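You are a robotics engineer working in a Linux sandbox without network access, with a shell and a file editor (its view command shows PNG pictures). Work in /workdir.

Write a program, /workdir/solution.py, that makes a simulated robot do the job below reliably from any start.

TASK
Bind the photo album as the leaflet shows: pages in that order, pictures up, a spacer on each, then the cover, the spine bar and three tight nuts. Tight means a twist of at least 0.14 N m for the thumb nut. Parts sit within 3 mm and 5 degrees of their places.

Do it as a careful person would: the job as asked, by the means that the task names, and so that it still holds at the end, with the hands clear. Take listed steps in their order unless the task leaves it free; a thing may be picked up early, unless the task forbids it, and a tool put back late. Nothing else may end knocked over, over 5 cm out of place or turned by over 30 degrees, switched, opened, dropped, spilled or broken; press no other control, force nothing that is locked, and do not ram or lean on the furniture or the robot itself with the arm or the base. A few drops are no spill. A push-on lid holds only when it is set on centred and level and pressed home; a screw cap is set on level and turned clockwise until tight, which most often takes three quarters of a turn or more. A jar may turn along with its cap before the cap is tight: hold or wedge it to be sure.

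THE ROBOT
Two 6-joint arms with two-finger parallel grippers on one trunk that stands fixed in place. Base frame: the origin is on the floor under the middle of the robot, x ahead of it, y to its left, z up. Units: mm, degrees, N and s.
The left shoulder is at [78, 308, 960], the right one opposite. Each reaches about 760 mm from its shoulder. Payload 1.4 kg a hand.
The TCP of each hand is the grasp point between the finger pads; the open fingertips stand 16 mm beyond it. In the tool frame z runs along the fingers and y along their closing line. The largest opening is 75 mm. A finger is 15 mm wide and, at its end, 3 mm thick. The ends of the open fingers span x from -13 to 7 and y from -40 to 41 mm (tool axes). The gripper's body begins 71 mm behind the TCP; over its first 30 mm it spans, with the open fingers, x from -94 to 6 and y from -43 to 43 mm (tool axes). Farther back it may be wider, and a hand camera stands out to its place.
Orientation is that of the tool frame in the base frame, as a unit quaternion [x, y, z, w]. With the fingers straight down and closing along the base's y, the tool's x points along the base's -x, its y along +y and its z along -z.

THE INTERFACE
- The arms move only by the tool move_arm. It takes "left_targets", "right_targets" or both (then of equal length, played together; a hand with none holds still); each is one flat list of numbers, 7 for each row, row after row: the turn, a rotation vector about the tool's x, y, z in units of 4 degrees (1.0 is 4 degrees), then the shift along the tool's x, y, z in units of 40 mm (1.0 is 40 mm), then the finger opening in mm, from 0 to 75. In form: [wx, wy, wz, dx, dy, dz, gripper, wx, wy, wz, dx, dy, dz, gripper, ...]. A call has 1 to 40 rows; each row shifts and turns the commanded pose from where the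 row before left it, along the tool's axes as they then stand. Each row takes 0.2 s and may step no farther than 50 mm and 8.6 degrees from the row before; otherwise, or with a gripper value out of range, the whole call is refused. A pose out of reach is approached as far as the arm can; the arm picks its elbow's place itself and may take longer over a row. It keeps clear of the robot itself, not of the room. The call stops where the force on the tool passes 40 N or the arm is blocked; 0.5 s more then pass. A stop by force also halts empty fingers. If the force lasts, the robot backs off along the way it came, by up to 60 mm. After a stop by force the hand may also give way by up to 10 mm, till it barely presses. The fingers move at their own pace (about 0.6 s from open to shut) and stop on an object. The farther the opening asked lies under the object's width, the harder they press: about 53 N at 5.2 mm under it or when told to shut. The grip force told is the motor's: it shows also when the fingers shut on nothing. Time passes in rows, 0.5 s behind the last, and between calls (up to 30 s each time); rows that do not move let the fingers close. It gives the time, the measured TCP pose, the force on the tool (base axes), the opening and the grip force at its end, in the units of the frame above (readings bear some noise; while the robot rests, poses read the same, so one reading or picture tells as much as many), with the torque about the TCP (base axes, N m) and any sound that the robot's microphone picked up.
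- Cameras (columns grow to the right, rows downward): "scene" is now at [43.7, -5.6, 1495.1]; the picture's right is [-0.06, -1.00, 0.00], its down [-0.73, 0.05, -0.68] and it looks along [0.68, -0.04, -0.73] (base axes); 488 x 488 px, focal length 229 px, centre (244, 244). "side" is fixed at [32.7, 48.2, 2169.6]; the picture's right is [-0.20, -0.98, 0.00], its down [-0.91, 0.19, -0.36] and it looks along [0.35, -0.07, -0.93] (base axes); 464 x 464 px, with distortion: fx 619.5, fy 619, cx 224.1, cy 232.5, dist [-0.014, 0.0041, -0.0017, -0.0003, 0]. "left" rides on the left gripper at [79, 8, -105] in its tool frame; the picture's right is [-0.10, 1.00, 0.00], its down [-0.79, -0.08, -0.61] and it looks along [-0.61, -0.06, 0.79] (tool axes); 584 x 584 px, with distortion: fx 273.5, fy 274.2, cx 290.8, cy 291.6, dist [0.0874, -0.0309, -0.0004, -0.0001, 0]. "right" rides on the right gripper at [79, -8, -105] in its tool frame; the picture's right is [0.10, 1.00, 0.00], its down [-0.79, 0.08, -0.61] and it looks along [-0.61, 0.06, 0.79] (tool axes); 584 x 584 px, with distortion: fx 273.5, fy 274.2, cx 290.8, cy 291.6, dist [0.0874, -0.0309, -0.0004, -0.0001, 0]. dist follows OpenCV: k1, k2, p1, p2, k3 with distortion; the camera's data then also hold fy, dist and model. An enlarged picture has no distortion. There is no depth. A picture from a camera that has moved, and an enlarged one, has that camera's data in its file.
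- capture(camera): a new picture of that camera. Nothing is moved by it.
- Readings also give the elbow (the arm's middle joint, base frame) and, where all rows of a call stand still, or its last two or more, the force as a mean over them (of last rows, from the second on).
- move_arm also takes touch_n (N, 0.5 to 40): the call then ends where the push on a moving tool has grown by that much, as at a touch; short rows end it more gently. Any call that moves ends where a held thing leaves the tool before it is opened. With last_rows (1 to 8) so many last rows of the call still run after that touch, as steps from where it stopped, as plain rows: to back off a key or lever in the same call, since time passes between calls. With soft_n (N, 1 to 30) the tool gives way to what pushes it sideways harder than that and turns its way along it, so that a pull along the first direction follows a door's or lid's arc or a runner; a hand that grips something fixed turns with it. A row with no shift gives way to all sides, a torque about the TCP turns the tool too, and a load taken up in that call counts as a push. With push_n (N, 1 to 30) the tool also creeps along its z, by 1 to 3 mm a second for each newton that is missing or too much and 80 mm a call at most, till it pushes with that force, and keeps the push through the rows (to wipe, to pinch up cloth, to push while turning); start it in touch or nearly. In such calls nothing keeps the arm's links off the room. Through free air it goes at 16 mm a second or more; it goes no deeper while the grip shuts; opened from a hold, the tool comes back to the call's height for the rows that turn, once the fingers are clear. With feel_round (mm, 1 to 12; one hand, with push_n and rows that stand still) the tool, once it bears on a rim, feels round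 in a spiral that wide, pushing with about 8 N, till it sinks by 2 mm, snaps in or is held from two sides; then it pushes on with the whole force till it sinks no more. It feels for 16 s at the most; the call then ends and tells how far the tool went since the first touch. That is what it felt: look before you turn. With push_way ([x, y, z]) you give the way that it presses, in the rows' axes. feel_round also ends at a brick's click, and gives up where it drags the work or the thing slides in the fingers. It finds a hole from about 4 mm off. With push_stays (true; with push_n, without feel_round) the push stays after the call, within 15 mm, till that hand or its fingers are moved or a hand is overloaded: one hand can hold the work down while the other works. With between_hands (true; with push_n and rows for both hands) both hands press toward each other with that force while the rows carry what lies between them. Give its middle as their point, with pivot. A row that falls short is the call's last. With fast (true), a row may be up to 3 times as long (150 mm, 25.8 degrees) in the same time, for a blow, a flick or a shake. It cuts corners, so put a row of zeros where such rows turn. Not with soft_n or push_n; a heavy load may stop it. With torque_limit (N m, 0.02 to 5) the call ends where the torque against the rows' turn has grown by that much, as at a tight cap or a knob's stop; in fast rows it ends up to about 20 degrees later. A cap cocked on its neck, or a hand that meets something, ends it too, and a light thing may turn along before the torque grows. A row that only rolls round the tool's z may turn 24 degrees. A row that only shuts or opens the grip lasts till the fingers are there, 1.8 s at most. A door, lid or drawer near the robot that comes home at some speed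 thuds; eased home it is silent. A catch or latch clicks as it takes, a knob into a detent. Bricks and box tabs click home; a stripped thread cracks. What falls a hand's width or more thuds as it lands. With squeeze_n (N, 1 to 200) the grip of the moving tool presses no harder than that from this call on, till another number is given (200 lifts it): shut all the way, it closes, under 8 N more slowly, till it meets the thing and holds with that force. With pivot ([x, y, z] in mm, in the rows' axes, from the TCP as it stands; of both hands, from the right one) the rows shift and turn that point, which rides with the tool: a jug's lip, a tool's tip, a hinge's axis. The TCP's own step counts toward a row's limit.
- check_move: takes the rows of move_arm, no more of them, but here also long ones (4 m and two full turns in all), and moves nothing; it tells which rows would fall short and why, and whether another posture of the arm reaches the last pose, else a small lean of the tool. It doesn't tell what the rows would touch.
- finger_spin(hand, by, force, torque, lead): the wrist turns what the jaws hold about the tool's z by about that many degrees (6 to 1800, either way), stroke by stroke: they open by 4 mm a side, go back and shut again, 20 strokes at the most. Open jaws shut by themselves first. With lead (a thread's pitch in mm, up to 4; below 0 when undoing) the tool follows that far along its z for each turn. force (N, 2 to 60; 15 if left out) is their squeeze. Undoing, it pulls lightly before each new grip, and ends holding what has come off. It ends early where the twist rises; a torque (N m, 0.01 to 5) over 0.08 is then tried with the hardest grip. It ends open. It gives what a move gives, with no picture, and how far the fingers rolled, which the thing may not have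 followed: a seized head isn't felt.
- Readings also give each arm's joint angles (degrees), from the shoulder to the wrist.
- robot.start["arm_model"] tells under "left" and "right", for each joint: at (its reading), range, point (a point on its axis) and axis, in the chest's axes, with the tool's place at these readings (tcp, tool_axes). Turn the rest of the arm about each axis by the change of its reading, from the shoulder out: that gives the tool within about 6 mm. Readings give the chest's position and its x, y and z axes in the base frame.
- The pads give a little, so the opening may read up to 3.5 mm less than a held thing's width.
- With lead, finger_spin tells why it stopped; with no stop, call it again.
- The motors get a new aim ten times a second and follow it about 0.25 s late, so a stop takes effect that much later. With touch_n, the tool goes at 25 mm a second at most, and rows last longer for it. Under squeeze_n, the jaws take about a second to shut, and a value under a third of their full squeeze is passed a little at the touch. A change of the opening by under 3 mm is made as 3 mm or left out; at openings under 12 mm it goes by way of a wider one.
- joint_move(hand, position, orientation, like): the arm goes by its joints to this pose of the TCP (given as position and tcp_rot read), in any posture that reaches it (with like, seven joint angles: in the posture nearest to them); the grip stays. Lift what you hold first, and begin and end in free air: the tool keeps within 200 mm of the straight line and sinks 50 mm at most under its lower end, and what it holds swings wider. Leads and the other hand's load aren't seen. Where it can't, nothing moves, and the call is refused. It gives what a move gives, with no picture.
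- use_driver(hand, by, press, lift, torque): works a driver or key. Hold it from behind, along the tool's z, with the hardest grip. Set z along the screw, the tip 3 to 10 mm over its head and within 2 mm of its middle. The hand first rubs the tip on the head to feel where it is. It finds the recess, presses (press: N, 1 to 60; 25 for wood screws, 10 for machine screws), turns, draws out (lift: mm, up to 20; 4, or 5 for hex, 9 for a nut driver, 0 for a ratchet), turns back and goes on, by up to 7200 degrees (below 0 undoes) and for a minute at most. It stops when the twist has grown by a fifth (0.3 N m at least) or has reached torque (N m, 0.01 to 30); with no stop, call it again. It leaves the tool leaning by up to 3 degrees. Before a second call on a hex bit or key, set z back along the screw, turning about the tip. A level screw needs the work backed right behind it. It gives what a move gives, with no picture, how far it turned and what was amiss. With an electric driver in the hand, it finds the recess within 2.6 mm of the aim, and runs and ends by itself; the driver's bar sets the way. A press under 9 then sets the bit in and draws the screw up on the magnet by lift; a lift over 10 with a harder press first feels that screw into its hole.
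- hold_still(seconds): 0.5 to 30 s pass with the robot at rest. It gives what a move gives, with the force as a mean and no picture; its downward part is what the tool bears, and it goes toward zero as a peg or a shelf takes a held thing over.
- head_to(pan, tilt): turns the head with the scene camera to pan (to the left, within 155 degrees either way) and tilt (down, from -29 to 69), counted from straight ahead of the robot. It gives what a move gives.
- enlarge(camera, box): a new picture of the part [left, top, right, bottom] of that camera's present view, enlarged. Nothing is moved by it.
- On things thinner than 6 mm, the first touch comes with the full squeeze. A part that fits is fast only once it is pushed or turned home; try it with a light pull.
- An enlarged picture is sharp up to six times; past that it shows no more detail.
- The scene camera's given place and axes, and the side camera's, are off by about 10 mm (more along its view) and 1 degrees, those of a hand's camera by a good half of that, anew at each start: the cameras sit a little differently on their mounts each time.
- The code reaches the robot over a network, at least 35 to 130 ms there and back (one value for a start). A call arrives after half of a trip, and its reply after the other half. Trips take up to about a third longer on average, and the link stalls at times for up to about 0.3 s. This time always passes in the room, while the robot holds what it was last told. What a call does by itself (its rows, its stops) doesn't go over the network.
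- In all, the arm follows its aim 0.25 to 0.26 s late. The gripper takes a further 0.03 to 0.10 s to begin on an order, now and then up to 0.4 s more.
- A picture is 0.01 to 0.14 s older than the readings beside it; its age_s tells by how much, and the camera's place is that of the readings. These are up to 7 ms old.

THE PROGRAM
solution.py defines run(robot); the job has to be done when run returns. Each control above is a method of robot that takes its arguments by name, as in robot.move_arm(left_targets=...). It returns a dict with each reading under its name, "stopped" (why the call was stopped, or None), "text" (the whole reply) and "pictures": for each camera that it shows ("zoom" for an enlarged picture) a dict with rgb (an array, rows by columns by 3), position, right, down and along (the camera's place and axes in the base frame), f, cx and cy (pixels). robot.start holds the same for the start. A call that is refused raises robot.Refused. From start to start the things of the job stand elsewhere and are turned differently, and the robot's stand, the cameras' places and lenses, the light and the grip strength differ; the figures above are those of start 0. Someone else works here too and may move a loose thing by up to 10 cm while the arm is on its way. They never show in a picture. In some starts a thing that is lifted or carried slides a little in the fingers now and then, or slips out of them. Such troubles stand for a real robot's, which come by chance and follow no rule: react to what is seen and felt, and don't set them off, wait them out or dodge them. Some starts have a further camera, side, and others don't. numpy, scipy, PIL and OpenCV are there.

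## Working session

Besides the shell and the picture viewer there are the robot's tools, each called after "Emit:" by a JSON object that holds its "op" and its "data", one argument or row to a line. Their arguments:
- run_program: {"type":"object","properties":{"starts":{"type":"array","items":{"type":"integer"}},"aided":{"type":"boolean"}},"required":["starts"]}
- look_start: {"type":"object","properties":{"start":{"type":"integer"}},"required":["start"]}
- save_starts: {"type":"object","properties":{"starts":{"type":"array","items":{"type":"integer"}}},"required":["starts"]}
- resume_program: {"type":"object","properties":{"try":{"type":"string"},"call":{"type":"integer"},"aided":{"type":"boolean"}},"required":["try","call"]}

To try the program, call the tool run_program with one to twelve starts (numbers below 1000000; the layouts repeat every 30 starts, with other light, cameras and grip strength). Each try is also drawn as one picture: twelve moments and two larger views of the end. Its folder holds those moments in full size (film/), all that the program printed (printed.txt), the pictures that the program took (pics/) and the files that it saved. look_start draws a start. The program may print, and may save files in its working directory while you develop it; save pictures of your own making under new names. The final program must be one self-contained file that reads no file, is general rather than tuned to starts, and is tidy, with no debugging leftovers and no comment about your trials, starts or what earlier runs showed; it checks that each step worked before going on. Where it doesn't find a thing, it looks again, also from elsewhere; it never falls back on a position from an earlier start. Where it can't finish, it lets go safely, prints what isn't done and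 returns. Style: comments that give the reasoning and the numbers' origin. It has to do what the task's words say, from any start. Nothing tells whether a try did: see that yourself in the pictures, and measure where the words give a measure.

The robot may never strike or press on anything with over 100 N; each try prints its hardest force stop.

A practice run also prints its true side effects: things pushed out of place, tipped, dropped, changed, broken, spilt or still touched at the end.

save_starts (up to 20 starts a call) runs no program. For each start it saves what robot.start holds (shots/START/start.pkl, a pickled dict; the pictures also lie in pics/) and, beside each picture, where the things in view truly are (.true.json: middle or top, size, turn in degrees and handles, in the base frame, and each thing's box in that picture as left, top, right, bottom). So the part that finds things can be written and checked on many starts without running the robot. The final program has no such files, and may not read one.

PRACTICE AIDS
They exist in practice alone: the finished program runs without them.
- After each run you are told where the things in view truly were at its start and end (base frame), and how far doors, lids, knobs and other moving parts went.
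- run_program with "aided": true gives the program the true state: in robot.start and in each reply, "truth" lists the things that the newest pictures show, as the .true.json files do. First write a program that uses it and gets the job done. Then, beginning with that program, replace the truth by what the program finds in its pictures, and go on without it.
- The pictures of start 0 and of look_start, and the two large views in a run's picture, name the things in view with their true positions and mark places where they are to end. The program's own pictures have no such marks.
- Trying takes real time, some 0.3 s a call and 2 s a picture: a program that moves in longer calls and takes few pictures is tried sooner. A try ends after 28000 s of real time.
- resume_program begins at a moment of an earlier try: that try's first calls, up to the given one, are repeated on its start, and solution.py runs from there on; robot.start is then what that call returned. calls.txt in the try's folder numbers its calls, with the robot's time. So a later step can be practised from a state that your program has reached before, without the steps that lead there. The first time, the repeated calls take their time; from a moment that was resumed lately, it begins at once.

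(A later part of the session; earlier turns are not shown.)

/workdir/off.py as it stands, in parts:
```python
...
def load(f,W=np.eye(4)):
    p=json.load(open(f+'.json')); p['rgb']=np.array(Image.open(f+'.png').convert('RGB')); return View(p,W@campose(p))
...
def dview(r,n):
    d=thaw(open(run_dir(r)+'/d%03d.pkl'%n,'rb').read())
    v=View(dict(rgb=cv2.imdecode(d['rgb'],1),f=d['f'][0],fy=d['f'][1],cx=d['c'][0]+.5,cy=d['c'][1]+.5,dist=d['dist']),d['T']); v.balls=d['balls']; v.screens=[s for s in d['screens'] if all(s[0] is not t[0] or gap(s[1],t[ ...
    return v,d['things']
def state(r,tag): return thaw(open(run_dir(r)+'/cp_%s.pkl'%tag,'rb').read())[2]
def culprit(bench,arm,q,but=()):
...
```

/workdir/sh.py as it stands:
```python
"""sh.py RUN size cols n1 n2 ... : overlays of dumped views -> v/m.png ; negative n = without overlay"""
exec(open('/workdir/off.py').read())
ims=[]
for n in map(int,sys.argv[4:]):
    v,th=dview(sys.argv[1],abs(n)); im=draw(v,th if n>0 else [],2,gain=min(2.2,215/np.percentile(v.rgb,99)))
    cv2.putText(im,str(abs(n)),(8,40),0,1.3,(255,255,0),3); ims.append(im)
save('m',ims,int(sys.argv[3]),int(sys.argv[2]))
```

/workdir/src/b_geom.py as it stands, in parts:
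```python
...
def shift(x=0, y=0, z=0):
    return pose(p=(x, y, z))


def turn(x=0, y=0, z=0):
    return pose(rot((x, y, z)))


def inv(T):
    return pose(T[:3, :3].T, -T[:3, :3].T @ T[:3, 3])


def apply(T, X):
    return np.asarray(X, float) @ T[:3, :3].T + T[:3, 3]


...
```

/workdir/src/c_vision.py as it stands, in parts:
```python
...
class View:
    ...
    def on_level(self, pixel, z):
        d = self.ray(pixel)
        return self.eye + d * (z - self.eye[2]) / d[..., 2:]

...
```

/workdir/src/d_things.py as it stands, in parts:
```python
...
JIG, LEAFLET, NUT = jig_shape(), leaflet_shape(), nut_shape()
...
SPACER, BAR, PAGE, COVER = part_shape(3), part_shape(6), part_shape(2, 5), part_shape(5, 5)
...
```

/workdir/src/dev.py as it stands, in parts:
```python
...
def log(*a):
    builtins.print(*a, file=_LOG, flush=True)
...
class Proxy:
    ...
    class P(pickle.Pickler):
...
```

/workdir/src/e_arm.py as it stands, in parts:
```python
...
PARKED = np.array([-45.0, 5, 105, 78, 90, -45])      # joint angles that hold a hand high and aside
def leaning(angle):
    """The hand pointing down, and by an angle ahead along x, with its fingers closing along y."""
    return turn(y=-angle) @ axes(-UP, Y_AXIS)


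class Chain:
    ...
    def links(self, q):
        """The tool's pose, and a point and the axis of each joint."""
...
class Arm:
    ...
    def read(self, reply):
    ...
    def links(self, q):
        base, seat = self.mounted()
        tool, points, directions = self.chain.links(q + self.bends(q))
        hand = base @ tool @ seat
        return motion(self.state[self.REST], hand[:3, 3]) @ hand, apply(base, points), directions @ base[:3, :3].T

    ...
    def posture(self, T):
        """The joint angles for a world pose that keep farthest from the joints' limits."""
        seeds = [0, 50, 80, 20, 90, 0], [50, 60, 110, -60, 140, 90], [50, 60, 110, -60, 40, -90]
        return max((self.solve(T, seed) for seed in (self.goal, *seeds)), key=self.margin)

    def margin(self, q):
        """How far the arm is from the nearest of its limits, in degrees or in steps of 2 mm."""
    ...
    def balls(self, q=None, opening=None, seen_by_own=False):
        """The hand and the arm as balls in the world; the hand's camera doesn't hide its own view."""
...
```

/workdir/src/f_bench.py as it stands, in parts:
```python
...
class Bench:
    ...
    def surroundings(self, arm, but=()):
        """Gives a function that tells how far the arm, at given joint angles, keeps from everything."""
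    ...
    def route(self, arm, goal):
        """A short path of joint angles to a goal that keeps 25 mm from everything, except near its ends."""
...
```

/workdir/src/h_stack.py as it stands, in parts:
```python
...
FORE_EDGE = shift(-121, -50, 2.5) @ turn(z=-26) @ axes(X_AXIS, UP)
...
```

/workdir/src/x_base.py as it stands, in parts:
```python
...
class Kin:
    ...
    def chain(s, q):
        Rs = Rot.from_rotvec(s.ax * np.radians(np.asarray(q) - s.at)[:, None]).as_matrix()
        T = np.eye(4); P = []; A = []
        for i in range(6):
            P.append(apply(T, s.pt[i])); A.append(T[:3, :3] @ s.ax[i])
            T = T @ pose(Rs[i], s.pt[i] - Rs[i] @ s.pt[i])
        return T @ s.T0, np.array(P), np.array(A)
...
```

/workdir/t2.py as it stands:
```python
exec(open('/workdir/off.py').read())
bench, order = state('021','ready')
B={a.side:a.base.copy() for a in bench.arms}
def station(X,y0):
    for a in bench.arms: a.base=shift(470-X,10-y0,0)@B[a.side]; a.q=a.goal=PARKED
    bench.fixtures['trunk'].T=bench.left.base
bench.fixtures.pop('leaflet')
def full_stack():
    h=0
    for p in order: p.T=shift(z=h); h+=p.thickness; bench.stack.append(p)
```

View /workdir/v/m.png

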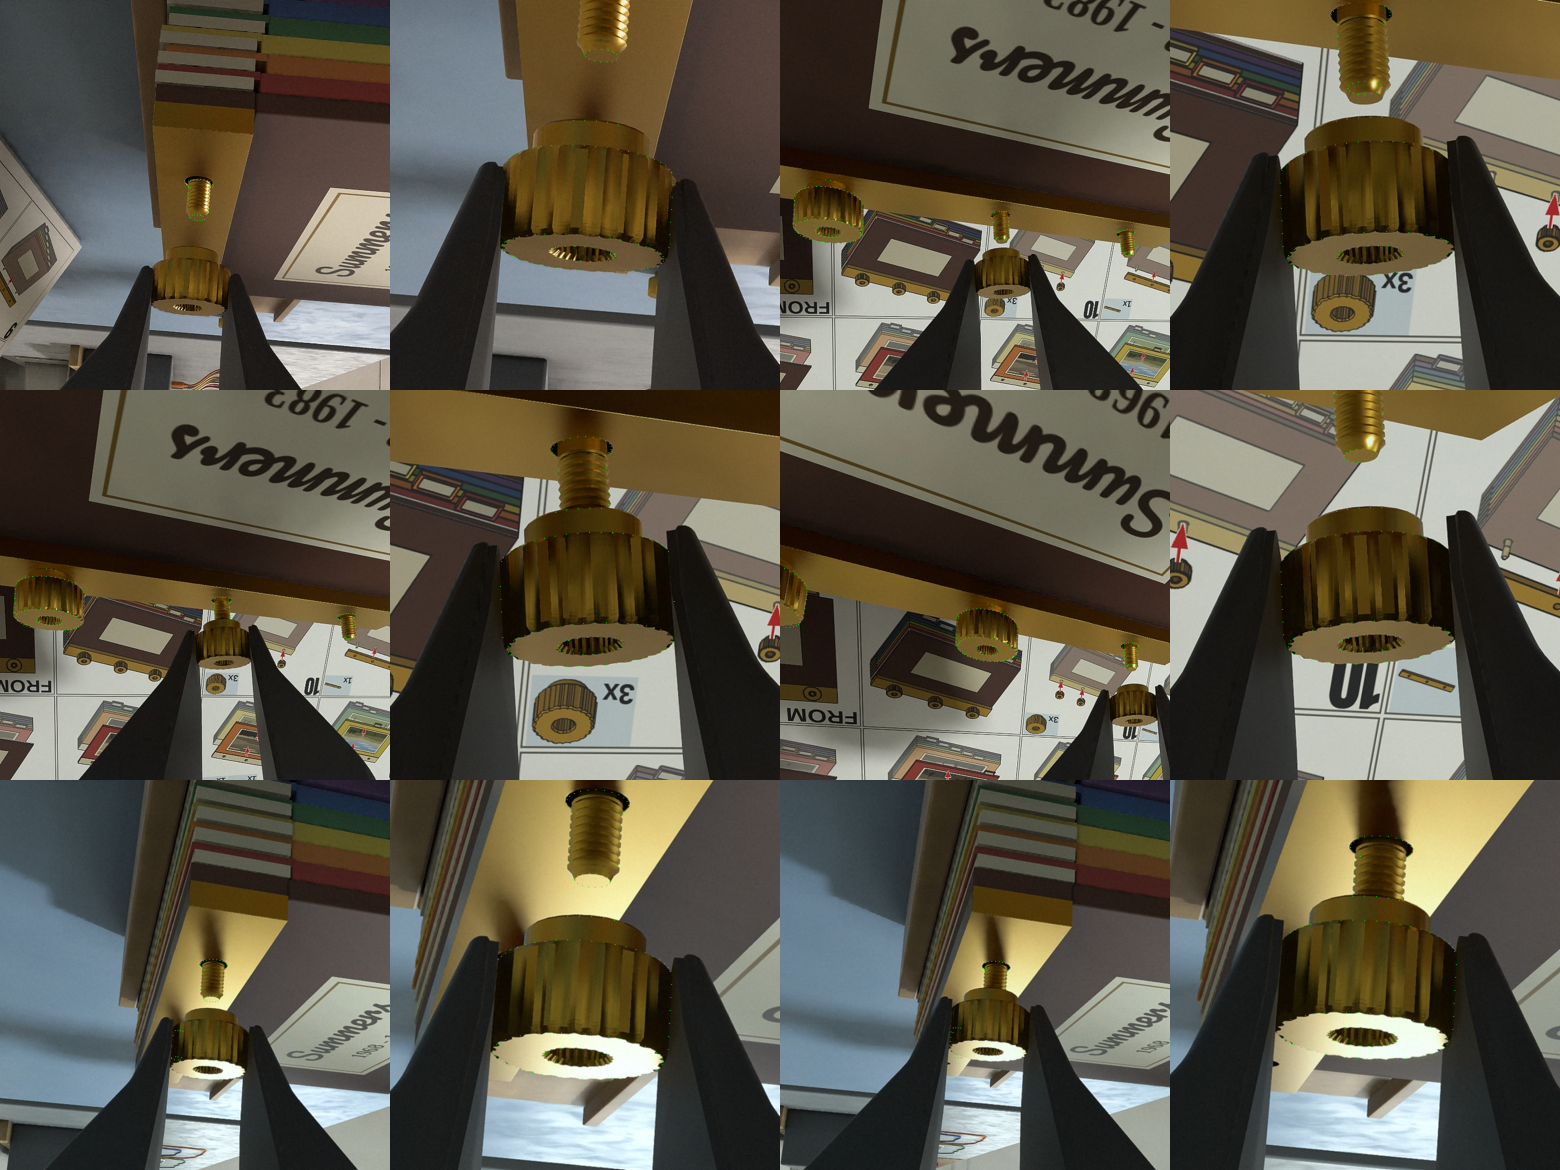

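```bash
cd /workdir; grep -il crack runs/033_*/log.txt; cat > t.py <<'EOF'
exec(open('/workdir/t2.py').read())
bench.bound=[]
arm=bench.left
strips=[p for p in order if p.shape in (SPACER,BAR)]
ST=((420,-90),(420,-40),(420,60),(470,-40),(470,10),(470,110),(520,-40),(520,10),(520,110))
print(ST)
for pos in (24,50,74):
  for lean in (35,45):
    for roll in (0,10,20):
        grip=shift(0,-pos,11)@turn(z=90)@turn(x=-roll)@leaning(lean)
        out=[]
        for X,y0 in ST:
            station(X,y0)
            qs=[arm.posture(shift(z=h)@turn(z=180)@grip) for h in (25,75)]
            pk=[arm.posture(p.T@grip) for p in (strips[0],strips[-1])]
            out.append('%3d/%3d/%3d'%(min(arm.margin(q) for q in qs),min(-99 if q is None else q[2] for q in qs),min(arm.margin(q) for q in pk)))
        print(pos,lean,roll,' '.join(out))
print(bench.surroundings(arm,but=[strips[0]])(arm.posture(strips[0].T@shift(0,-74,11)@turn(z=90)@leaning(45)),37))
EOF
python t.py; python - <<'EOF'
import json,glob
for t in json.load(open(glob.glob('/workdir/shots/*/**/*scene*.true.json',recursive=True)[0]))['things'][-5:]: print(t)
EOF
```

```text
((420, -90), (420, -40), (420, 60), (470, -40), (470, 10), (470, 110), (520, -40), (520, 10), (520, 110))
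24 35 0  26/ 46/ 30  42/ 62/ 33  43/ 78/ 33   3/ 23/ 45  25/ 45/ 50  30/ 60/ 43 -99/-99/ 58 -99/-99/ 62 -99/-99/ 56
24 35 10 -99/-99/ 32  18/ 38/ 36  25/ 60/ 31 -99/-99/ 48 -99/-99/ 46   4/ 26/ 42 -99/-99/ 61 -99/-99/ 59 -99/-99/ 55
24 35 20 -99/-99/ 34 -99/-99/ 35   3/ 32/ 29 -99/-99/ 47 -99/-99/ 43 -99/-99/ 42 -99/-99/ 60 -99/-99/ 56 -99/-99/ 54
24 45 0  43/ 63/ 21  50/ 73/ 24  46/ 84/ 24  28/ 48/ 35  38/ 58/ 40  35/ 65/ 33 -99/-99/ 48 -99/-99/ 52   5/ 25/ 46
24 45 10  24/ 44/ 22  37/ 57/ 27  34/ 69/ 22 -99/-99/ 38   6/ 26/ 37  13/ 41/ 32 -99/-99/ 50 -99/-99/ 49 -99/-99/ 45
24 45 20 -99/-99/ 24   9/ 29/ 27  15/ 49/ 20 -99/-99/ 39 -99/-99/ 34 -99/-99/ 32 -99/-99/ 51 -99/-99/ 47 -99/-99/ 45
50 35 0  35/ 55/ 24  43/ 67/ 25  42/ 80/ 24  18/ 38/ 39  31/ 51/ 43  28/ 61/ 36 -99/-99/ 51 -99/-99/ 56 -99/-99/ 49
50 35 10   2/ 22/ 25  25/ 46/ 25  24/ 63/ 24 -99/-99/ 42 -99/-99/ 40   4/ 30/ 35 -99/-99/ 54 -99/-99/ 52 -99/-99/ 48
50 35 20 -99/-99/ 25 -99/-99/ 24   3/ 38/ 23 -99/-99/ 41 -99/-99/ 37 -99/-99/ 35 -99/-99/ 53 -99/-99/ 49 -99/-99/ 48
50 45 0  49/ 69/ 15  49/ 77/ 18  45/ 85/ 18  34/ 54/ 29  41/ 61/ 34  32/ 65/ 27 -99/-99/ 41 -99/-99/ 46   5/ 25/ 39
50 45 10  32/ 52/ 16  39/ 62/ 21  31/ 70/ 16 -99/-99/ 32  14/ 34/ 31  10/ 40/ 26 -99/-99/ 44 -99/-99/ 43 -99/-99/ 38
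50 45 20 -99/-99/ 19  18/ 38/ 22  12/ 51/ 14 -99/-99/ 33 -99/-99/ 28 -99/-99/ 26 -99/-99/ 44 -99/-99/ 40 -99/-99/ 38
74 35 0  42/ 62/ 12  44/ 71/ 13  40/ 82/ 12  25/ 45/ 33  31/ 55/ 38  27/ 62/ 30 -99/-99/ 45 -99/-99/ 50 -99/-99/ 43
74 35 10  18/ 38/ 13  26/ 52/ 13  23/ 65/ 11 -99/-99/ 36 -99/-99/ 34   2/ 31/ 30 -99/-99/ 48 -99/-99/ 46 -99/-99/ 42
74 35 20 -99/-99/ 13 -99/-99/ 12   2/ 41/ 11 -99/-99/ 35 -99/-99/ 31 -99/-99/ 30 -99/-99/ 47 -99/-99/ 43 -99/-99/ 42
74 45 0  50/ 73/  9  48/ 80/ 10  43/ 86/  9  38/ 58/ 24  39/ 63/ 29  28/ 64/ 21 -99/-99/ 35 -99/-99/ 40   2/ 22/ 33
74 45 10  37/ 57/ 10  38/ 65/ 10  28/ 71/  9   6/ 26/ 27  17/ 37/ 26   7/ 39/ 20 -99/-99/ 38 -99/-99/ 37 -99/-99/ 32
74 45 20   9/ 29/ 10  18/ 43/ 10   9/ 51/  8 -99/-99/ 27 -99/-99/ 23 -99/-99/ 20 -99/-99/ 39 -99/-99/ 34 -99/-99/ 32
9.292991234722043
{'name': 'spacer strip', 'centre': [430.0, 293.0, 756.0], 'size': [22.0, 170.0, 3.0], 'yaw': -90.0, 'tilt': 0, 'foot_top_z': [755.0, 758.0], 'box': [143, 256, 153, 296]}
{'name': 'album front cover', 'centre': [420.0, -380.0, 818.0], 'size': [140.0, 170.0, 5.0], 'yaw': 90.0, 'tilt': 90, 'foot_top_z': [748.0, 888.0], 'box': [309, 220, 331, 274]}
{'name': 'spine bar', 'centre': [430.0, 337.0, 758.0], 'size': [22.0, 170.0, 6.0], 'yaw': -90.0, 'tilt': 0, 'foot_top_z': [755.0, 761.0], 'box': [130, 257, 142, 298]}
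{'name': 'thumb nut', 'centre': [431.0, 393.0, 747.0], 'size': [20.0, 20.0, 14.0], 'yaw': 135.0, 'tilt': 0, 'foot_top_z': [740.0, 754.0]}
{'name': 'thumb nut', 'centre': [247.0, 243.0, 747.0], 'size': [20.0, 20.0, 14.0], 'yaw': -126.0, 'tilt': 0, 'foot_top_z': [740.0, 754.0], 'box': [155, 318, 162, 324]}
```

```bash
cd /workdir; sed -i 's/for roll in (0,10,20)/for roll in (-8,-14,-20,-26)/; s/for pos in (24,50,74)/for pos in (24,45)/; s/for lean in (35,45)/for lean in (35,45,50)/' t.py; python t.py
```

```text
((420, -90), (420, -40), (420, 60), (470, -40), (470, 10), (470, 110), (520, -40), (520, 10), (520, 110))
24 35 -8  43/ 63/ 30  55/ 75/ 31  53/ 89/ 35  33/ 53/ 43  44/ 64/ 47  44/ 75/ 44 -99/-99/ 57   7/ 27/ 60  30/ 50/ 57
24 35 -14  52/ 72/ 30  63/ 83/ 30  53/ 97/ 37  45/ 65/ 42  54/ 74/ 45  44/ 85/ 45  13/ 33/ 56  30/ 50/ 58  42/ 64/ 58
24 35 -20  60/ 80/ 30  63/ 90/ 29  52/105/ 35  54/ 74/ 42  55/ 83/ 43  44/ 93/ 46  32/ 52/ 53  43/ 63/ 56  42/ 75/ 59
24 35 -26  65/ 87/ 30  61/ 97/ 29  52/111/ 33  59/ 83/ 41  54/ 91/ 42  43/101/ 47  44/ 64/ 48  52/ 74/ 50  42/ 85/ 56
24 45 -8  55/ 75/ 20  54/ 84/ 22  49/ 95/ 26  45/ 65/ 34  50/ 72/ 37  42/ 79/ 34  10/ 30/ 46  25/ 45/ 50  35/ 55/ 46
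24 45 -14  60/ 82/ 20  57/ 91/ 21  51/102/ 28  54/ 74/ 33  53/ 81/ 36  42/ 88/ 35  29/ 49/ 46  39/ 59/ 48  41/ 67/ 47
24 45 -20  64/ 89/ 20  60/ 97/ 20  51/109/ 27  58/ 82/ 32  55/ 89/ 34  42/ 96/ 36  42/ 62/ 45  50/ 70/ 47  40/ 78/ 48
24 45 -26  65/ 95/ 21  61/103/ 20  50/115/ 26  58/ 89/ 32  54/ 96/ 33  41/103/ 37  51/ 71/ 45  51/ 79/ 46  40/ 86/ 49
24 50 -8  53/ 80/ 16  49/ 88/ 18  43/ 97/ 22  48/ 69/ 30  45/ 76/ 34  40/ 80/ 30  20/ 40/ 42  31/ 51/ 46  37/ 57/ 42
24 50 -14  56/ 86/ 16  52/ 95/ 17  45/104/ 24  50/ 78/ 29  47/ 84/ 32  41/ 89/ 30  35/ 55/ 41  43/ 63/ 44  40/ 68/ 43
24 50 -20  59/ 92/ 17  55/100/ 17  47/110/ 24  53/ 85/ 28  49/ 91/ 31  41/ 96/ 31  45/ 65/ 41  48/ 73/ 43  40/ 78/ 44
24 50 -26  62/ 98/ 17  58/106/ 16  49/116/ 23  56/ 92/ 28  52/ 98/ 30  40/103/ 33  54/ 74/ 40  50/ 81/ 39  39/ 87/ 44
45 35 -8  48/ 68/ 25  56/ 79/ 26  50/ 91/ 27  38/ 58/ 38  47/ 67/ 42  41/ 76/ 38 -99/-99/ 51  16/ 36/ 54  31/ 51/ 51
45 35 -14  57/ 77/ 25  62/ 87/ 25  50/ 99/ 27  49/ 69/ 37  54/ 77/ 40  41/ 86/ 39  22/ 42/ 50  34/ 54/ 52  40/ 65/ 52
45 35 -20  65/ 85/ 25  61/ 94/ 24  50/106/ 27  58/ 78/ 36  53/ 86/ 38  41/ 94/ 41  37/ 57/ 49  47/ 67/ 51  40/ 76/ 53
45 35 -26  64/ 91/ 25  60/101/ 24  49/113/ 26  57/ 86/ 36  52/ 94/ 37  41/102/ 42  48/ 68/ 48  50/ 77/ 49  39/ 86/ 55
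45 45 -8  56/ 79/ 15  53/ 87/ 17  47/ 96/ 22  48/ 68/ 29  49/ 74/ 33  38/ 79/ 29  18/ 38/ 41  29/ 49/ 44  35/ 55/ 41
45 45 -14  59/ 86/ 15  56/ 94/ 16  48/103/ 24  54/ 77/ 28  51/ 83/ 31  39/ 88/ 30  34/ 54/ 40  42/ 62/ 43  37/ 68/ 42
45 45 -20  62/ 93/ 16  59/101/ 15  48/110/ 23  57/ 85/ 27  52/ 91/ 29  38/ 96/ 31  46/ 66/ 40  50/ 72/ 42  37/ 78/ 43
45 45 -26  63/ 99/ 16  59/106/ 15  47/116/ 21  56/ 92/ 27  51/ 98/ 28  38/103/ 32  54/ 75/ 39  49/ 81/ 40  37/ 87/ 44
45 50 -8  51/ 84/ 12  48/ 91/ 14  42/ 98/ 18  47/ 72/ 25  44/ 78/ 29  37/ 80/ 25  26/ 46/ 37  33/ 53/ 40  36/ 56/ 37
45 50 -14  54/ 90/ 11  51/ 97/ 13  44/105/ 20  49/ 81/ 24  46/ 86/ 27  37/ 88/ 26  39/ 59/ 36  45/ 65/ 39  36/ 68/ 37
45 50 -20  57/ 96/ 12  54/103/ 12  45/111/ 20  52/ 88/ 23  48/ 93/ 26  37/ 96/ 27  49/ 69/ 36  47/ 75/ 38  36/ 78/ 38
45 50 -26  61/101/ 12  56/109/ 12  47/117/ 18  54/ 94/ 23  50/100/ 25  37/103/ 28  52/ 77/ 35  49/ 83/ 36  36/ 87/ 39
9.292991234722043
```

```bash
cd /workdir; tail -4 runs/033_start49/calls.txt | cut -c1-300; cat > t.py <<'EOF'
exec(open('/workdir/off.py').read())
bench,order=state('033_start49','p2')
arm=bench.right; part=order[2]
print(arm.q,arm.goal, bench.left.q)
approach=-50*(part.T@FORE_EDGE)[:3,2]
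arm.grip=26.
q=arm.posture(shift(*approach)@part.T@FORE_EDGE); print(q)
path=bench.route(arm,q); print(path)
last=arm.goal
for p in path:
    for s in np.linspace(0,1,9): 
        qq=last+s*(p-last); print(qq.round(), arm.chain.links(qq)[0][:3,3].round(), round(arm.margin(qq)), culprit(bench,arm,qq)[0][:3])
    last=p
EOF
python t.py; rm -f v/m.png; python sh.py 033_start49 700 1 -77
```

```text
137 200.8 s move_arm
138 200.9 s enlarge
139 203.1 s move_arm
140 203.2 s capture
[-42.31   4.52 105.    78.3   90.08 -44.88] [-45.   5. 105.  78.  90. -45.] [-45.19   4.71 105.28  78.11  90.09 -44.99]
[ 7.93 23.61 89.63 39.78 93.32  6.25]
[array([-4.86, 16.28, 90.36, 52.71, 93.98, -8.24]), array([ 7.93, 23.61, 89.63, 39.78, 93.32,  6.25])]
[-45.   5. 105.  78.  90. -45.] [ 200. -484.  962.] 10 (np.float64(68.6), 'trunk', -14)
[-40.   6. 103.  75.  90. -40.] [ 231. -483.  960.] 13 (np.float64(68.6), 'trunk', -14)
[-35.   8. 101.  72.  91. -36.] [ 263. -477.  959.] 16 (np.float64(68.6), 'trunk', -14)
[-30.   9. 100.  69.  91. -31.] [ 295. -467.  958.] 19 (np.float64(68.6), 'trunk', -14)
[-25.  11.  98.  65.  92. -27.] [ 328. -453.  957.] 23 (np.float64(68.6), 'trunk', -14)
[-20.  12.  96.  62.  92. -22.] [ 360. -434.  957.] 26 (np.float64(68.6), 'trunk', -14)
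[-15.  13.  94.  59.  93. -17.] [ 391. -411.  958.] 29 (np.float64(68.6), 'trunk', -14)
[-10.  15.  92.  56.  93. -13.] [ 420. -383.  959.] 32 (np.float64(68.6), 'trunk', -14)
[-5. 16. 90. 53. 94. -8.] [ 447. -351.  961.] 35 (np.float64(68.6), 'trunk', -14)
[-5. 16. 90. 53. 94. -8.] [ 447. -351.  961.] 35 (np.float64(68.6), 'trunk', -14)
[-3. 17. 90. 51. 94. -6.] [ 455. -339.  957.] 37 (np.float64(65.0), 'page', -140)
[-2. 18. 90. 49. 94. -5.] [ 463. -326.  953.] 39 (np.float64(54.2), 'page', -140)
[-0. 19. 90. 48. 94. -3.] [ 470. -313.  948.] 40 (np.float64(44.5), 'page', -140)
[ 2. 20. 90. 46. 94. -1.] [ 477. -300.  944.] 42 (np.float64(37.2), 'page', -140)
[ 3. 21. 90. 45. 94.  1.] [ 484. -287.  940.] 43 (np.float64(33.1), 'page', -140)
[ 5. 22. 90. 43. 93.  3.] [ 490. -273.  935.] 45 (np.float64(29.9), 'page', -140)
[ 6. 23. 90. 41. 93.  4.] [ 496. -258.  931.] 47 (np.float64(24.3), 'page', -140)
[ 8. 24. 90. 40. 93.  6.] [ 501. -243.  927.] 48 (np.float64(22.3), 'page', -140)
```

View /workdir/v/m.png

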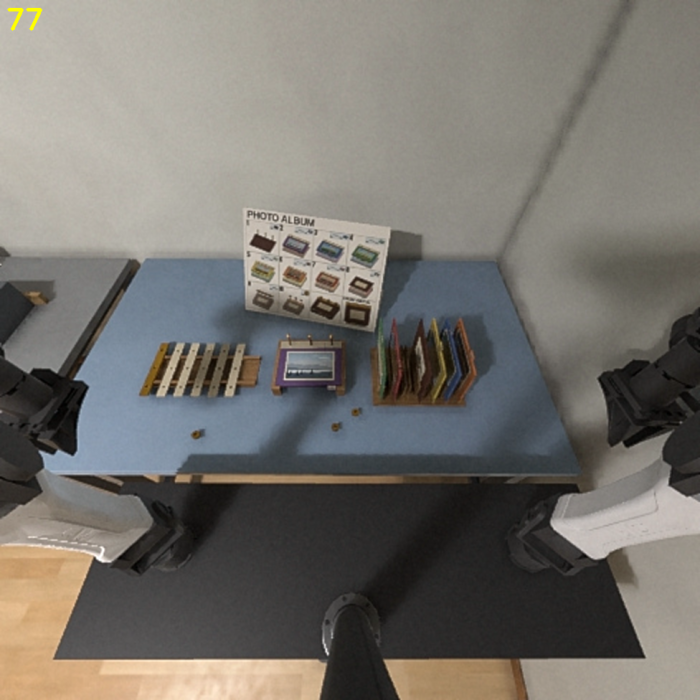

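```bash
cd /workdir; cat > t.py <<'EOF'
exec(open('/workdir/off.py').read())
for tag in ('ready','p0','p1','p2'):
    bench,order=state('033_start49',tag); print(tag,bench.right.q,bench.right.force,bench.right.reading[:3,3])
v,_=dview('033_start49',77); v.T=inv(bench.right.base)@v.T
for u,z in (((527,695),0),((520,662),0),((497,260),740),((580,470),740)): print(v.on_level(np.array(u)*488/700,z))
for s in (30,31,33,35,36,37,39,47,53):
    bench,order=state('033_start%d'%s,'ready'); print(s,bench.right.q,bench.left.q, inv(bench.left.base)[:3,3])
B=bench.right.balls(PARKED,75); P=apply(inv(bench.right.base),B[:,:3]); print((P[:,1]-B[:,3]).min())
import pickle
out=[]
for k in range(30):
    try: s=pickle.load(open('/workdir/shots/%d/start.pkl'%k,'rb')); out.append((k,round(s['right_joint angles'][0]),round(s['right_position'][1]),round(s['left_joint angles'][0]),round(s['left_position'][1])))
    except Exception as e: pass
print(out)
ims=[np.array(Image.open('/workdir/shots/%d/pics/000_scene.png'%k).convert('RGB')) if os.path.exists('/workdir/shots/%d/pics/000_scene.png'%k) else None for k in (13,16,19,28,3,9)]
print([i is None for i in ims])
EOF
python t.py; ls shots shots/13 shots/13/pics | head -50 | tr '\n' ' '
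```

```text
ready [-42.29   4.45 104.88  78.41  89.71 -44.91] [ 3.8 10.5 -0.6] [ 208.3 -476.   964.9]
p0 [-42.29   4.45 104.88  78.41  89.71 -44.91] [ 3.8 10.5 -0.6] [ 208.3 -476.   964.9]
p1 [-42.31   4.52 105.    78.3   90.08 -44.88] [8.5 6.9 2.1] [ 207.6 -476.8  964.2]
p2 [-42.31   4.52 105.    78.3   90.08 -44.88] [8.5 6.9 2.1] [ 207.6 -476.8  964.2]
[-298.3  -591.84   -0.  ]
[-220.93 -593.57    0.  ]
[ 972.47 -552.5   740.  ]
[ 223.66 -537.61  740.  ]
30 [-45.18   5.   105.13  78.08  90.02 -44.88] [-45.07   5.11 104.99  78.08  90.01 -45.1 ] [578.09 -38.64 781.63]
31 [-44.82   5.2  104.59  78.39  90.09 -44.7 ] [-45.14   4.62 105.01  78.2   89.82 -45.02] [480.75 -49.62 788.38]
33 [-45.08   4.83 104.82  78.17  89.88 -45.02] [-45.     4.89 104.67  78.17  89.9  -44.9 ] [492.39 -87.14 772.48]
35 [-45.19   4.59 105.56  77.71  90.11 -44.99] [-45.05   5.08 104.82  78.07  89.96 -44.91] [590.77  66.59 792.27]
36 [-44.99   4.76 105.52  77.75  90.27 -44.98] [-45.03   4.68 104.96  77.89  90.07 -45.01] [541.23  -0.22 773.87]
37 [-45.21   4.99 104.66  78.31  90.24 -44.92] [-45.21   5.1  104.92  78.14  89.91 -44.99] [547.14 -45.73 795.3 ]
39 [-44.9    4.92 105.1   78.08  90.01 -44.93] [-44.9    4.8  104.52  78.63  89.99 -44.79] [538.51  77.61 787.54]
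47 [-44.97   4.72 105.31  77.92  90.23 -44.78] [-45.21   4.69 105.2   78.02  89.81 -45.08] [601.03  25.98 778.26]
53 [-45.1    5.23 104.94  78.39  89.89 -44.89] [-44.78   5.04 105.07  78.14  90.11 -44.73] [489.84  60.9  777.63]
-592.8025501432458
[(0, -42, -498, -25, 426), (1, -43, -501, 45, 46), (2, -36, -473, 33, 107), (3, -44, -501, -22, 416), (4, -45, -507, 44, 62), (5, -31, -455, -35, 471), (6, -37, -477, -29, 445), (7, -44, -504, -23, 417), (8, 29, -144, -29, 445), (9, -26, -433, 28, 149), (10, -43, -498, -23, 419), (11, -32, -458, -34, 468), (12, -32, -457, -35, 468), (13, -26, -434, -40, 487), (14, 16, -210, -22, 417), (15, -41, -493, -25, 427), (16, -28, -439, -38, 484), (17, -33, -462, 32, 110), (18, -31, -454, 29, 144), (19, -27, -437, -39, 485), (20, -42, -495, -25, 429), (21, -31, -455, 31, 124), (22, -42, -499, -24, 425), (23, -32, -456, 39, 107), (24, -31, -454, -36, 473), (25, -30, -450, -36, 475), (26, -40, -486, -27, 436), (27, -37, -480, -29, 445), (28, -20, -405, -47, 511), (29, -42, -494, -24, 425)]
[False, False, False, False, False, False]
shots: 0 1 10 11 12 13 14 15 16 17 18 19 2 20 21 22 23 24 25 26 27 28 29 3 30 31 32 33 34 35 36 37 38 39 4 5 6 7 8 9  shots/13: pics start.pkl  shots/13/pics: 000_left.json 000_left.png 000_left.true.json 
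```

```bash
cd /workdir; cat > st2.py <<'EOF'
import sys,glob,re,collections,numpy as np
np.set_printoptions(precision=2,suppress=True,linewidth=200)
G=collections.defaultdict(list)
num=lambda s:[float(x) for x in re.findall(r'-?\d+\.?\d*(?:e-?\d+)?',s)]
for d in sorted(glob.glob('/workdir/runs/%s*'%sys.argv[1])):
    name=None
    for l in open(d+'/log.txt'):
        if l.startswith('=== PART'): name=l.split()[3]; n=0; nf=0; after=False
        elif l.startswith('=== NUT'): name=None
        elif name:
            if l.startswith('placed'): after=True
            elif l.startswith('  locate'):
                b=re.findall(r'\[(.*?)\]',l); q=num(b[0]); x=num(b[1])
                key=(name,'seated' if after else 'loc%d'%min(n,7)); n+=1
                G[key].append((q[0],q[-1],*x))
            elif l.startswith('  fix'):
                b=re.findall(r'\[(.*?)\]',l); q=float(l.split()[2]); G[(name,'fix%d'%min(nf,2))].append((q,q,*num(b[0]))); nf+=1
            elif l.startswith('shut'): G[(name,'shut')].append((float(l.split()[1]),float(l.split()[2]),0,0,0,0,0,0))
for k,v in sorted(G.items()):
    v=np.array(v); print('%-7s%-7s'%k,len(v),'q min',v[:,:2].min(0),'med',np.median(v[:,:2],0),'max|x|',abs(v[:,2:]).max(0),'rms',np.sqrt((v[:,2:]**2).mean(0)))
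EOF
python st2.py 033
```

```text
cover  fix0    2 q min [0.57 0.57] med [0.6 0.6] max|x| [0.08 0.06 0.07 0.18 0.36 0.55] rms [0.07 0.04 0.05 0.17 0.26 0.39]
cover  fix1    2 q min [0.61 0.61] med [0.61 0.61] max|x| [0.05 0.02 0.   0.07 0.18 0.06] rms [0.04 0.02 0.   0.07 0.13 0.04]
cover  fix2    2 q min [0.6 0.6] med [0.63 0.63] max|x| [0.03 0.01 0.05 0.07 0.1  0.03] rms [0.02 0.01 0.05 0.06 0.08 0.03]
cover  loc0    2 q min [0.86 0.86] med [0.88 0.88] max|x| [0.15 0.08 0.18 0.52 2.42 1.41] rms [0.11 0.06 0.13 0.45 1.8  1.02]
cover  loc1    2 q min [0.86 0.86] med [0.87 0.87] max|x| [0.01 0.01 0.   0.03 0.01 0.08] rms [0.01 0.01 0.   0.03 0.01 0.06]
cover  loc2    2 q min [0.84 0.84] med [0.84 0.84] max|x| [0.8  0.43 0.58 5.19 2.63 1.95] rms [0.66 0.32 0.48 4.52 2.53 1.77]
cover  loc3    2 q min [0.89 0.89] med [0.91 0.91] max|x| [0.25 0.62 0.15 1.06 2.66 1.98] rms [0.24 0.44 0.11 0.85 1.97 1.55]
cover  loc4    2 q min [0.7  0.54] med [0.77 0.56] max|x| [0.94 0.29 0.41 2.25 2.66 4.06] rms [0.75 0.21 0.31 1.79 2.65 3.46]
cover  loc5    2 q min [0.63 0.54] med [0.74 0.6 ] max|x| [0.08 0.03 0.18 0.3  0.38 0.11] rms [0.08 0.02 0.13 0.25 0.27 0.1 ]
cover  loc6    2 q min [0.72 0.49] med [0.78 0.54] max|x| [0.07 0.18 0.06 0.15 0.27 0.17] rms [0.07 0.13 0.04 0.11 0.23 0.13]
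cover  seated  2 q min [0.66 0.66] med [0.7 0.7] max|x| [0.7  1.48 0.08 0.17 0.96 1.66] rms [0.59 1.08 0.07 0.17 0.78 1.53]
cover  shut    4 q min [ 4.4 53.3] med [ 4.4  56.15] max|x| [0. 0. 0. 0. 0. 0.] rms [0. 0. 0. 0. 0. 0.]
page   fix0    30 q min [0.52 0.52] med [0.66 0.66] max|x| [0.54 0.85 0.67 1.86 1.93 2.39] rms [0.18 0.22 0.19 0.66 0.79 1.  ]
page   fix1    30 q min [0.53 0.53] med [0.65 0.65] max|x| [0.07 0.2  0.13 0.83 0.97 0.36] rms [0.04 0.05 0.06 0.27 0.46 0.16]
page   fix2    30 q min [0.5 0.5] med [0.65 0.65] max|x| [0.06 0.15 0.12 0.82 0.57 0.36] rms [0.03 0.05 0.04 0.34 0.25 0.15]
page   loc0    30 q min [0.41 0.41] med [0.48 0.48] max|x| [ 0.99  0.44  0.25 11.35  2.99  4.76] rms [0.47 0.22 0.11 3.39 1.37 1.7 ]
page   loc1    30 q min [0.34 0.34] med [0.47 0.47] max|x| [0.37 0.12 0.22 0.19 1.5  0.41] rms [0.1  0.04 0.06 0.07 0.55 0.16]
page   loc2    30 q min [0.67 0.67] med [0.76 0.76] max|x| [1.32 1.12 1.13 8.57 4.95 4.35] rms [0.6  0.47 0.42 4.05 2.13 1.72]
page   loc3    30 q min [0.43 0.43] med [0.66 0.66] max|x| [0.79 1.24 0.84 1.49 2.52 2.57] rms [0.28 0.36 0.21 0.69 1.43 1.25]
page   loc4    30 q min [0.39 0.52] med [0.55 0.69] max|x| [1.7  0.67 0.69 3.97 6.13 6.23] rms [0.53 0.29 0.23 1.37 2.09 2.34]
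page   loc5    30 q min [0.38 0.58] med [0.57 0.71] max|x| [0.15 0.15 0.18 0.65 0.97 0.24] rms [0.06 0.05 0.08 0.29 0.34 0.09]
page   loc6    30 q min [0.36 0.6 ] med [0.52 0.73] max|x| [0.78 0.3  0.5  2.17 0.67 2.64] rms [0.16 0.11 0.12 0.73 0.26 0.78]
page   seated  30 q min [0.57 0.57] med [0.7 0.7] max|x| [0.69 2.24 0.51 0.27 0.99 1.63] rms [0.36 0.9  0.21 0.1  0.63 0.93]
page   shut    60 q min [ 4.1 49.6] med [ 4.3 57.4] max|x| [0. 0. 0. 0. 0. 0.] rms [0. 0. 0. 0. 0. 0.]
spacer fix0    27 q min [0.44 0.44] med [0.6 0.6] max|x| [0.31 0.3  0.15 2.98 1.16 5.46] rms [0.08 0.12 0.07 0.97 0.42 1.36]
spacer fix1    25 q min [0.45 0.45] med [0.61 0.61] max|x| [0.07 0.09 0.14 0.82 0.85 0.4 ] rms [0.03 0.05 0.06 0.35 0.46 0.19]
spacer fix2    25 q min [0.52 0.52] med [0.62 0.62] max|x| [0.11 0.08 0.09 0.63 0.84 1.32] rms [0.03 0.03 0.03 0.28 0.34 0.3 ]
spacer loc0    30 q min [0.5 0.5] med [0.63 0.63] max|x| [1.09 0.38 0.15 4.13 1.41 2.61] rms [0.45 0.18 0.07 1.65 0.73 1.14]
spacer loc1    30 q min [0.63 0.63] med [0.76 0.76] max|x| [0.06 0.48 0.14 0.57 0.38 1.35] rms [0.02 0.17 0.05 0.33 0.09 0.39]
spacer loc2    27 q min [0.32 0.5 ] med [0.59 0.68] max|x| [1.82 1.27 1.42 3.26 3.63 1.94] rms [0.42 0.6  0.69 1.08 1.53 1.04]
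spacer loc3    25 q min [0.5 0.6] med [0.63 0.69] max|x| [0.33 0.15 0.11 0.19 0.52 0.41] rms [0.1  0.09 0.06 0.08 0.26 0.21]
spacer loc4    25 q min [0.55 0.68] med [0.67 0.75] max|x| [0.79 0.7  0.15 0.29 0.65 0.63] rms [0.25 0.39 0.06 0.13 0.28 0.24]
spacer seated  23 q min [0.64 0.64] med [0.76 0.76] max|x| [0.67 0.97 0.12 0.1  0.44 1.79] rms [0.25 0.57 0.06 0.05 0.24 0.77]
spacer shut    30 q min [21.2  9.4] med [21.35 10.9 ] max|x| [0. 0. 0. 0. 0. 0.] rms [0. 0. 0. 0. 0. 0.]
spine  fix0    2 q min [0.36 0.36] med [0.47 0.47] max|x| [0.18 0.17 0.11 0.57 0.72 0.2 ] rms [0.13 0.14 0.1  0.42 0.64 0.17]
spine  fix1    2 q min [0.28 0.28] med [0.45 0.45] max|x| [0.12 0.11 0.04 0.33 0.55 1.  ] rms [0.09 0.08 0.04 0.29 0.48 0.71]
spine  fix2    2 q min [0.4 0.4] med [0.51 0.51] max|x| [0.09 0.05 0.07 0.32 0.34 0.46] rms [0.09 0.04 0.05 0.26 0.3  0.39]
spine  loc0    2 q min [0.6 0.6] med [0.64 0.64] max|x| [0.38 0.26 0.09 2.85 1.38 1.84] rms [0.27 0.22 0.07 2.51 0.98 1.55]
spine  loc1    2 q min [0.68 0.68] med [0.7 0.7] max|x| [0.04 0.05 0.01 0.09 0.01 0.14] rms [0.03 0.04 0.01 0.09 0.01 0.11]
spine  loc2    2 q min [0.47 0.63] med [0.58 0.68] max|x| [0.26 2.79 0.63 0.48 0.9  1.28] rms [0.22 2.07 0.45 0.38 0.81 1.03]
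spine  loc3    2 q min [0.61 0.6 ] med [0.65 0.64] max|x| [0.06 0.18 0.16 0.36 0.77 0.84] rms [0.05 0.14 0.12 0.26 0.56 0.61]
spine  loc4    2 q min [0.62 0.65] med [0.69 0.69] max|x| [0.27 0.74 0.06 0.1  0.17 0.37] rms [0.27 0.67 0.05 0.09 0.17 0.26]
spine  seated  2 q min [0.72 0.72] med [0.74 0.74] max|x| [0.53 0.16 0.04 0.02 0.03 1.65] rms [0.52 0.12 0.04 0.02 0.02 1.36]
spine  shut    2 q min [21.9 12.5] med [21.95 12.6 ] max|x| [0. 0. 0. 0. 0. 0.] rms [0. 0. 0. 0. 0. 0.]
```

```bash
cd /workdir && ls && wc -l src/*.py && cat build.py && cat src/a_head.py src/b_geom.py
```

```text
am.py
am2.py
ba.py
build.py
ed.py
fake.py
fb.py
kin.py
lg
mont.py
nuts_all.pkl
nuts_true.pkl
off.py
pics
poses9.pkl
poses9b.pkl
probe.npy
probe.pkl
runs
sh.py
shots
solution.py
src
src_bak_0508
st.py
st2.py
start0
t.py
t2.py
v
   13 src/a_head.py
   71 src/b_geom.py
  292 src/c_vision.py
  104 src/d_things.py
   51 src/dev.py
  310 src/e_arm.py
  153 src/f_bench.py
  206 src/g_survey.py
  196 src/h_stack.py
  206 src/i_nuts.py
   16 src/x1.py
   34 src/x2.py
   10 src/x3.py
   62 src/x4.py
   34 src/x5.py
   17 src/x6.py
  110 src/x_base.py
 1885 total
#!/usr/bin/env python
"""build.py [x_main.py [checkpoint.pkl]] -> solution.py ; build.py final"""
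import sys, glob, base64, re
src = ''.join(open(f).read() for f in sorted(glob.glob('/workdir/src/[a-j]_*.py')))
a = sys.argv[1:]
if a[:1] == ['final']:
    src = ''.join(l for l in src.splitlines(True) if not l.rstrip().endswith('# dev')).rstrip() + '\n'
else:
    src += open('/workdir/src/dev.py').read()
    if len(a) > 1: src += 'RESUME = %r\n' % base64.b64encode(open(a[1], 'rb').read())
    src += open('/workdir/src/' + a[0]).read()
compile(src, 'solution.py', 'exec')
open('/workdir/solution.py', 'w').write(src)
"""Binds the photo album."""
import functools
import itertools
from typing import NamedTuple

import cv2
import numpy as np
from scipy import ndimage
from scipy.optimize import linear_sum_assignment
from scipy.spatial.distance import cdist
from scipy.spatial.transform import Rotation


# ---------------------------------------------------------------- geometry
# Poses are 4 x 4 matrices; lengths are in mm and angles in degrees throughout.

def unit(v):
    v = np.asarray(v, float)
    return v / np.linalg.norm(v, axis=-1, keepdims=True)


def rot(v):
    return Rotation.from_rotvec(np.radians(np.asarray(v, float))).as_matrix()


def rotvec(R):
    return np.degrees(Rotation.from_matrix(R).as_rotvec())


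def pose(R=None, p=(0, 0, 0)):
    T = np.eye(4)
    if R is not None:
        T[:3, :3] = R
    T[:3, 3] = p
    return T


def shift(x=0, y=0, z=0):
    return pose(p=(x, y, z))


def turn(x=0, y=0, z=0):
    return pose(rot((x, y, z)))


def inv(T):
    return pose(T[:3, :3].T, -T[:3, :3].T @ T[:3, 3])


def apply(T, X):
    return np.asarray(X, float) @ T[:3, :3].T + T[:3, 3]


def axes(z, y):
    """The pose at the origin whose z axis is z and whose y axis is nearest to y."""
    z = unit(z)
    y = unit(y - z * (z @ np.asarray(y, float)))
    return pose(np.c_[np.cross(y, z), y, z])


def motion(x, centre):
    """The rigid motion that turns by x[:3] about a centre and then shifts by x[3:]."""
    R = rot(x[:3])
    return pose(R, centre - R @ centre + x[3:])


def offset(A, B):
    """Turn and shift, in the outer frame's axes, that lead from pose A to pose B."""
    return np.r_[rotvec(B[:3, :3] @ A[:3, :3].T), B[:3, 3] - A[:3, 3]]


def gap(A, B):
    x = offset(A, B)
    return np.linalg.norm(x[3:]), np.linalg.norm(x[:3])


def blend(A, B, s):
    return motion(s * offset(A, B), A[:3, 3]) @ A


def heading(T):
    return np.degrees(np.arctan2(T[1, 0], T[0, 0]))
```

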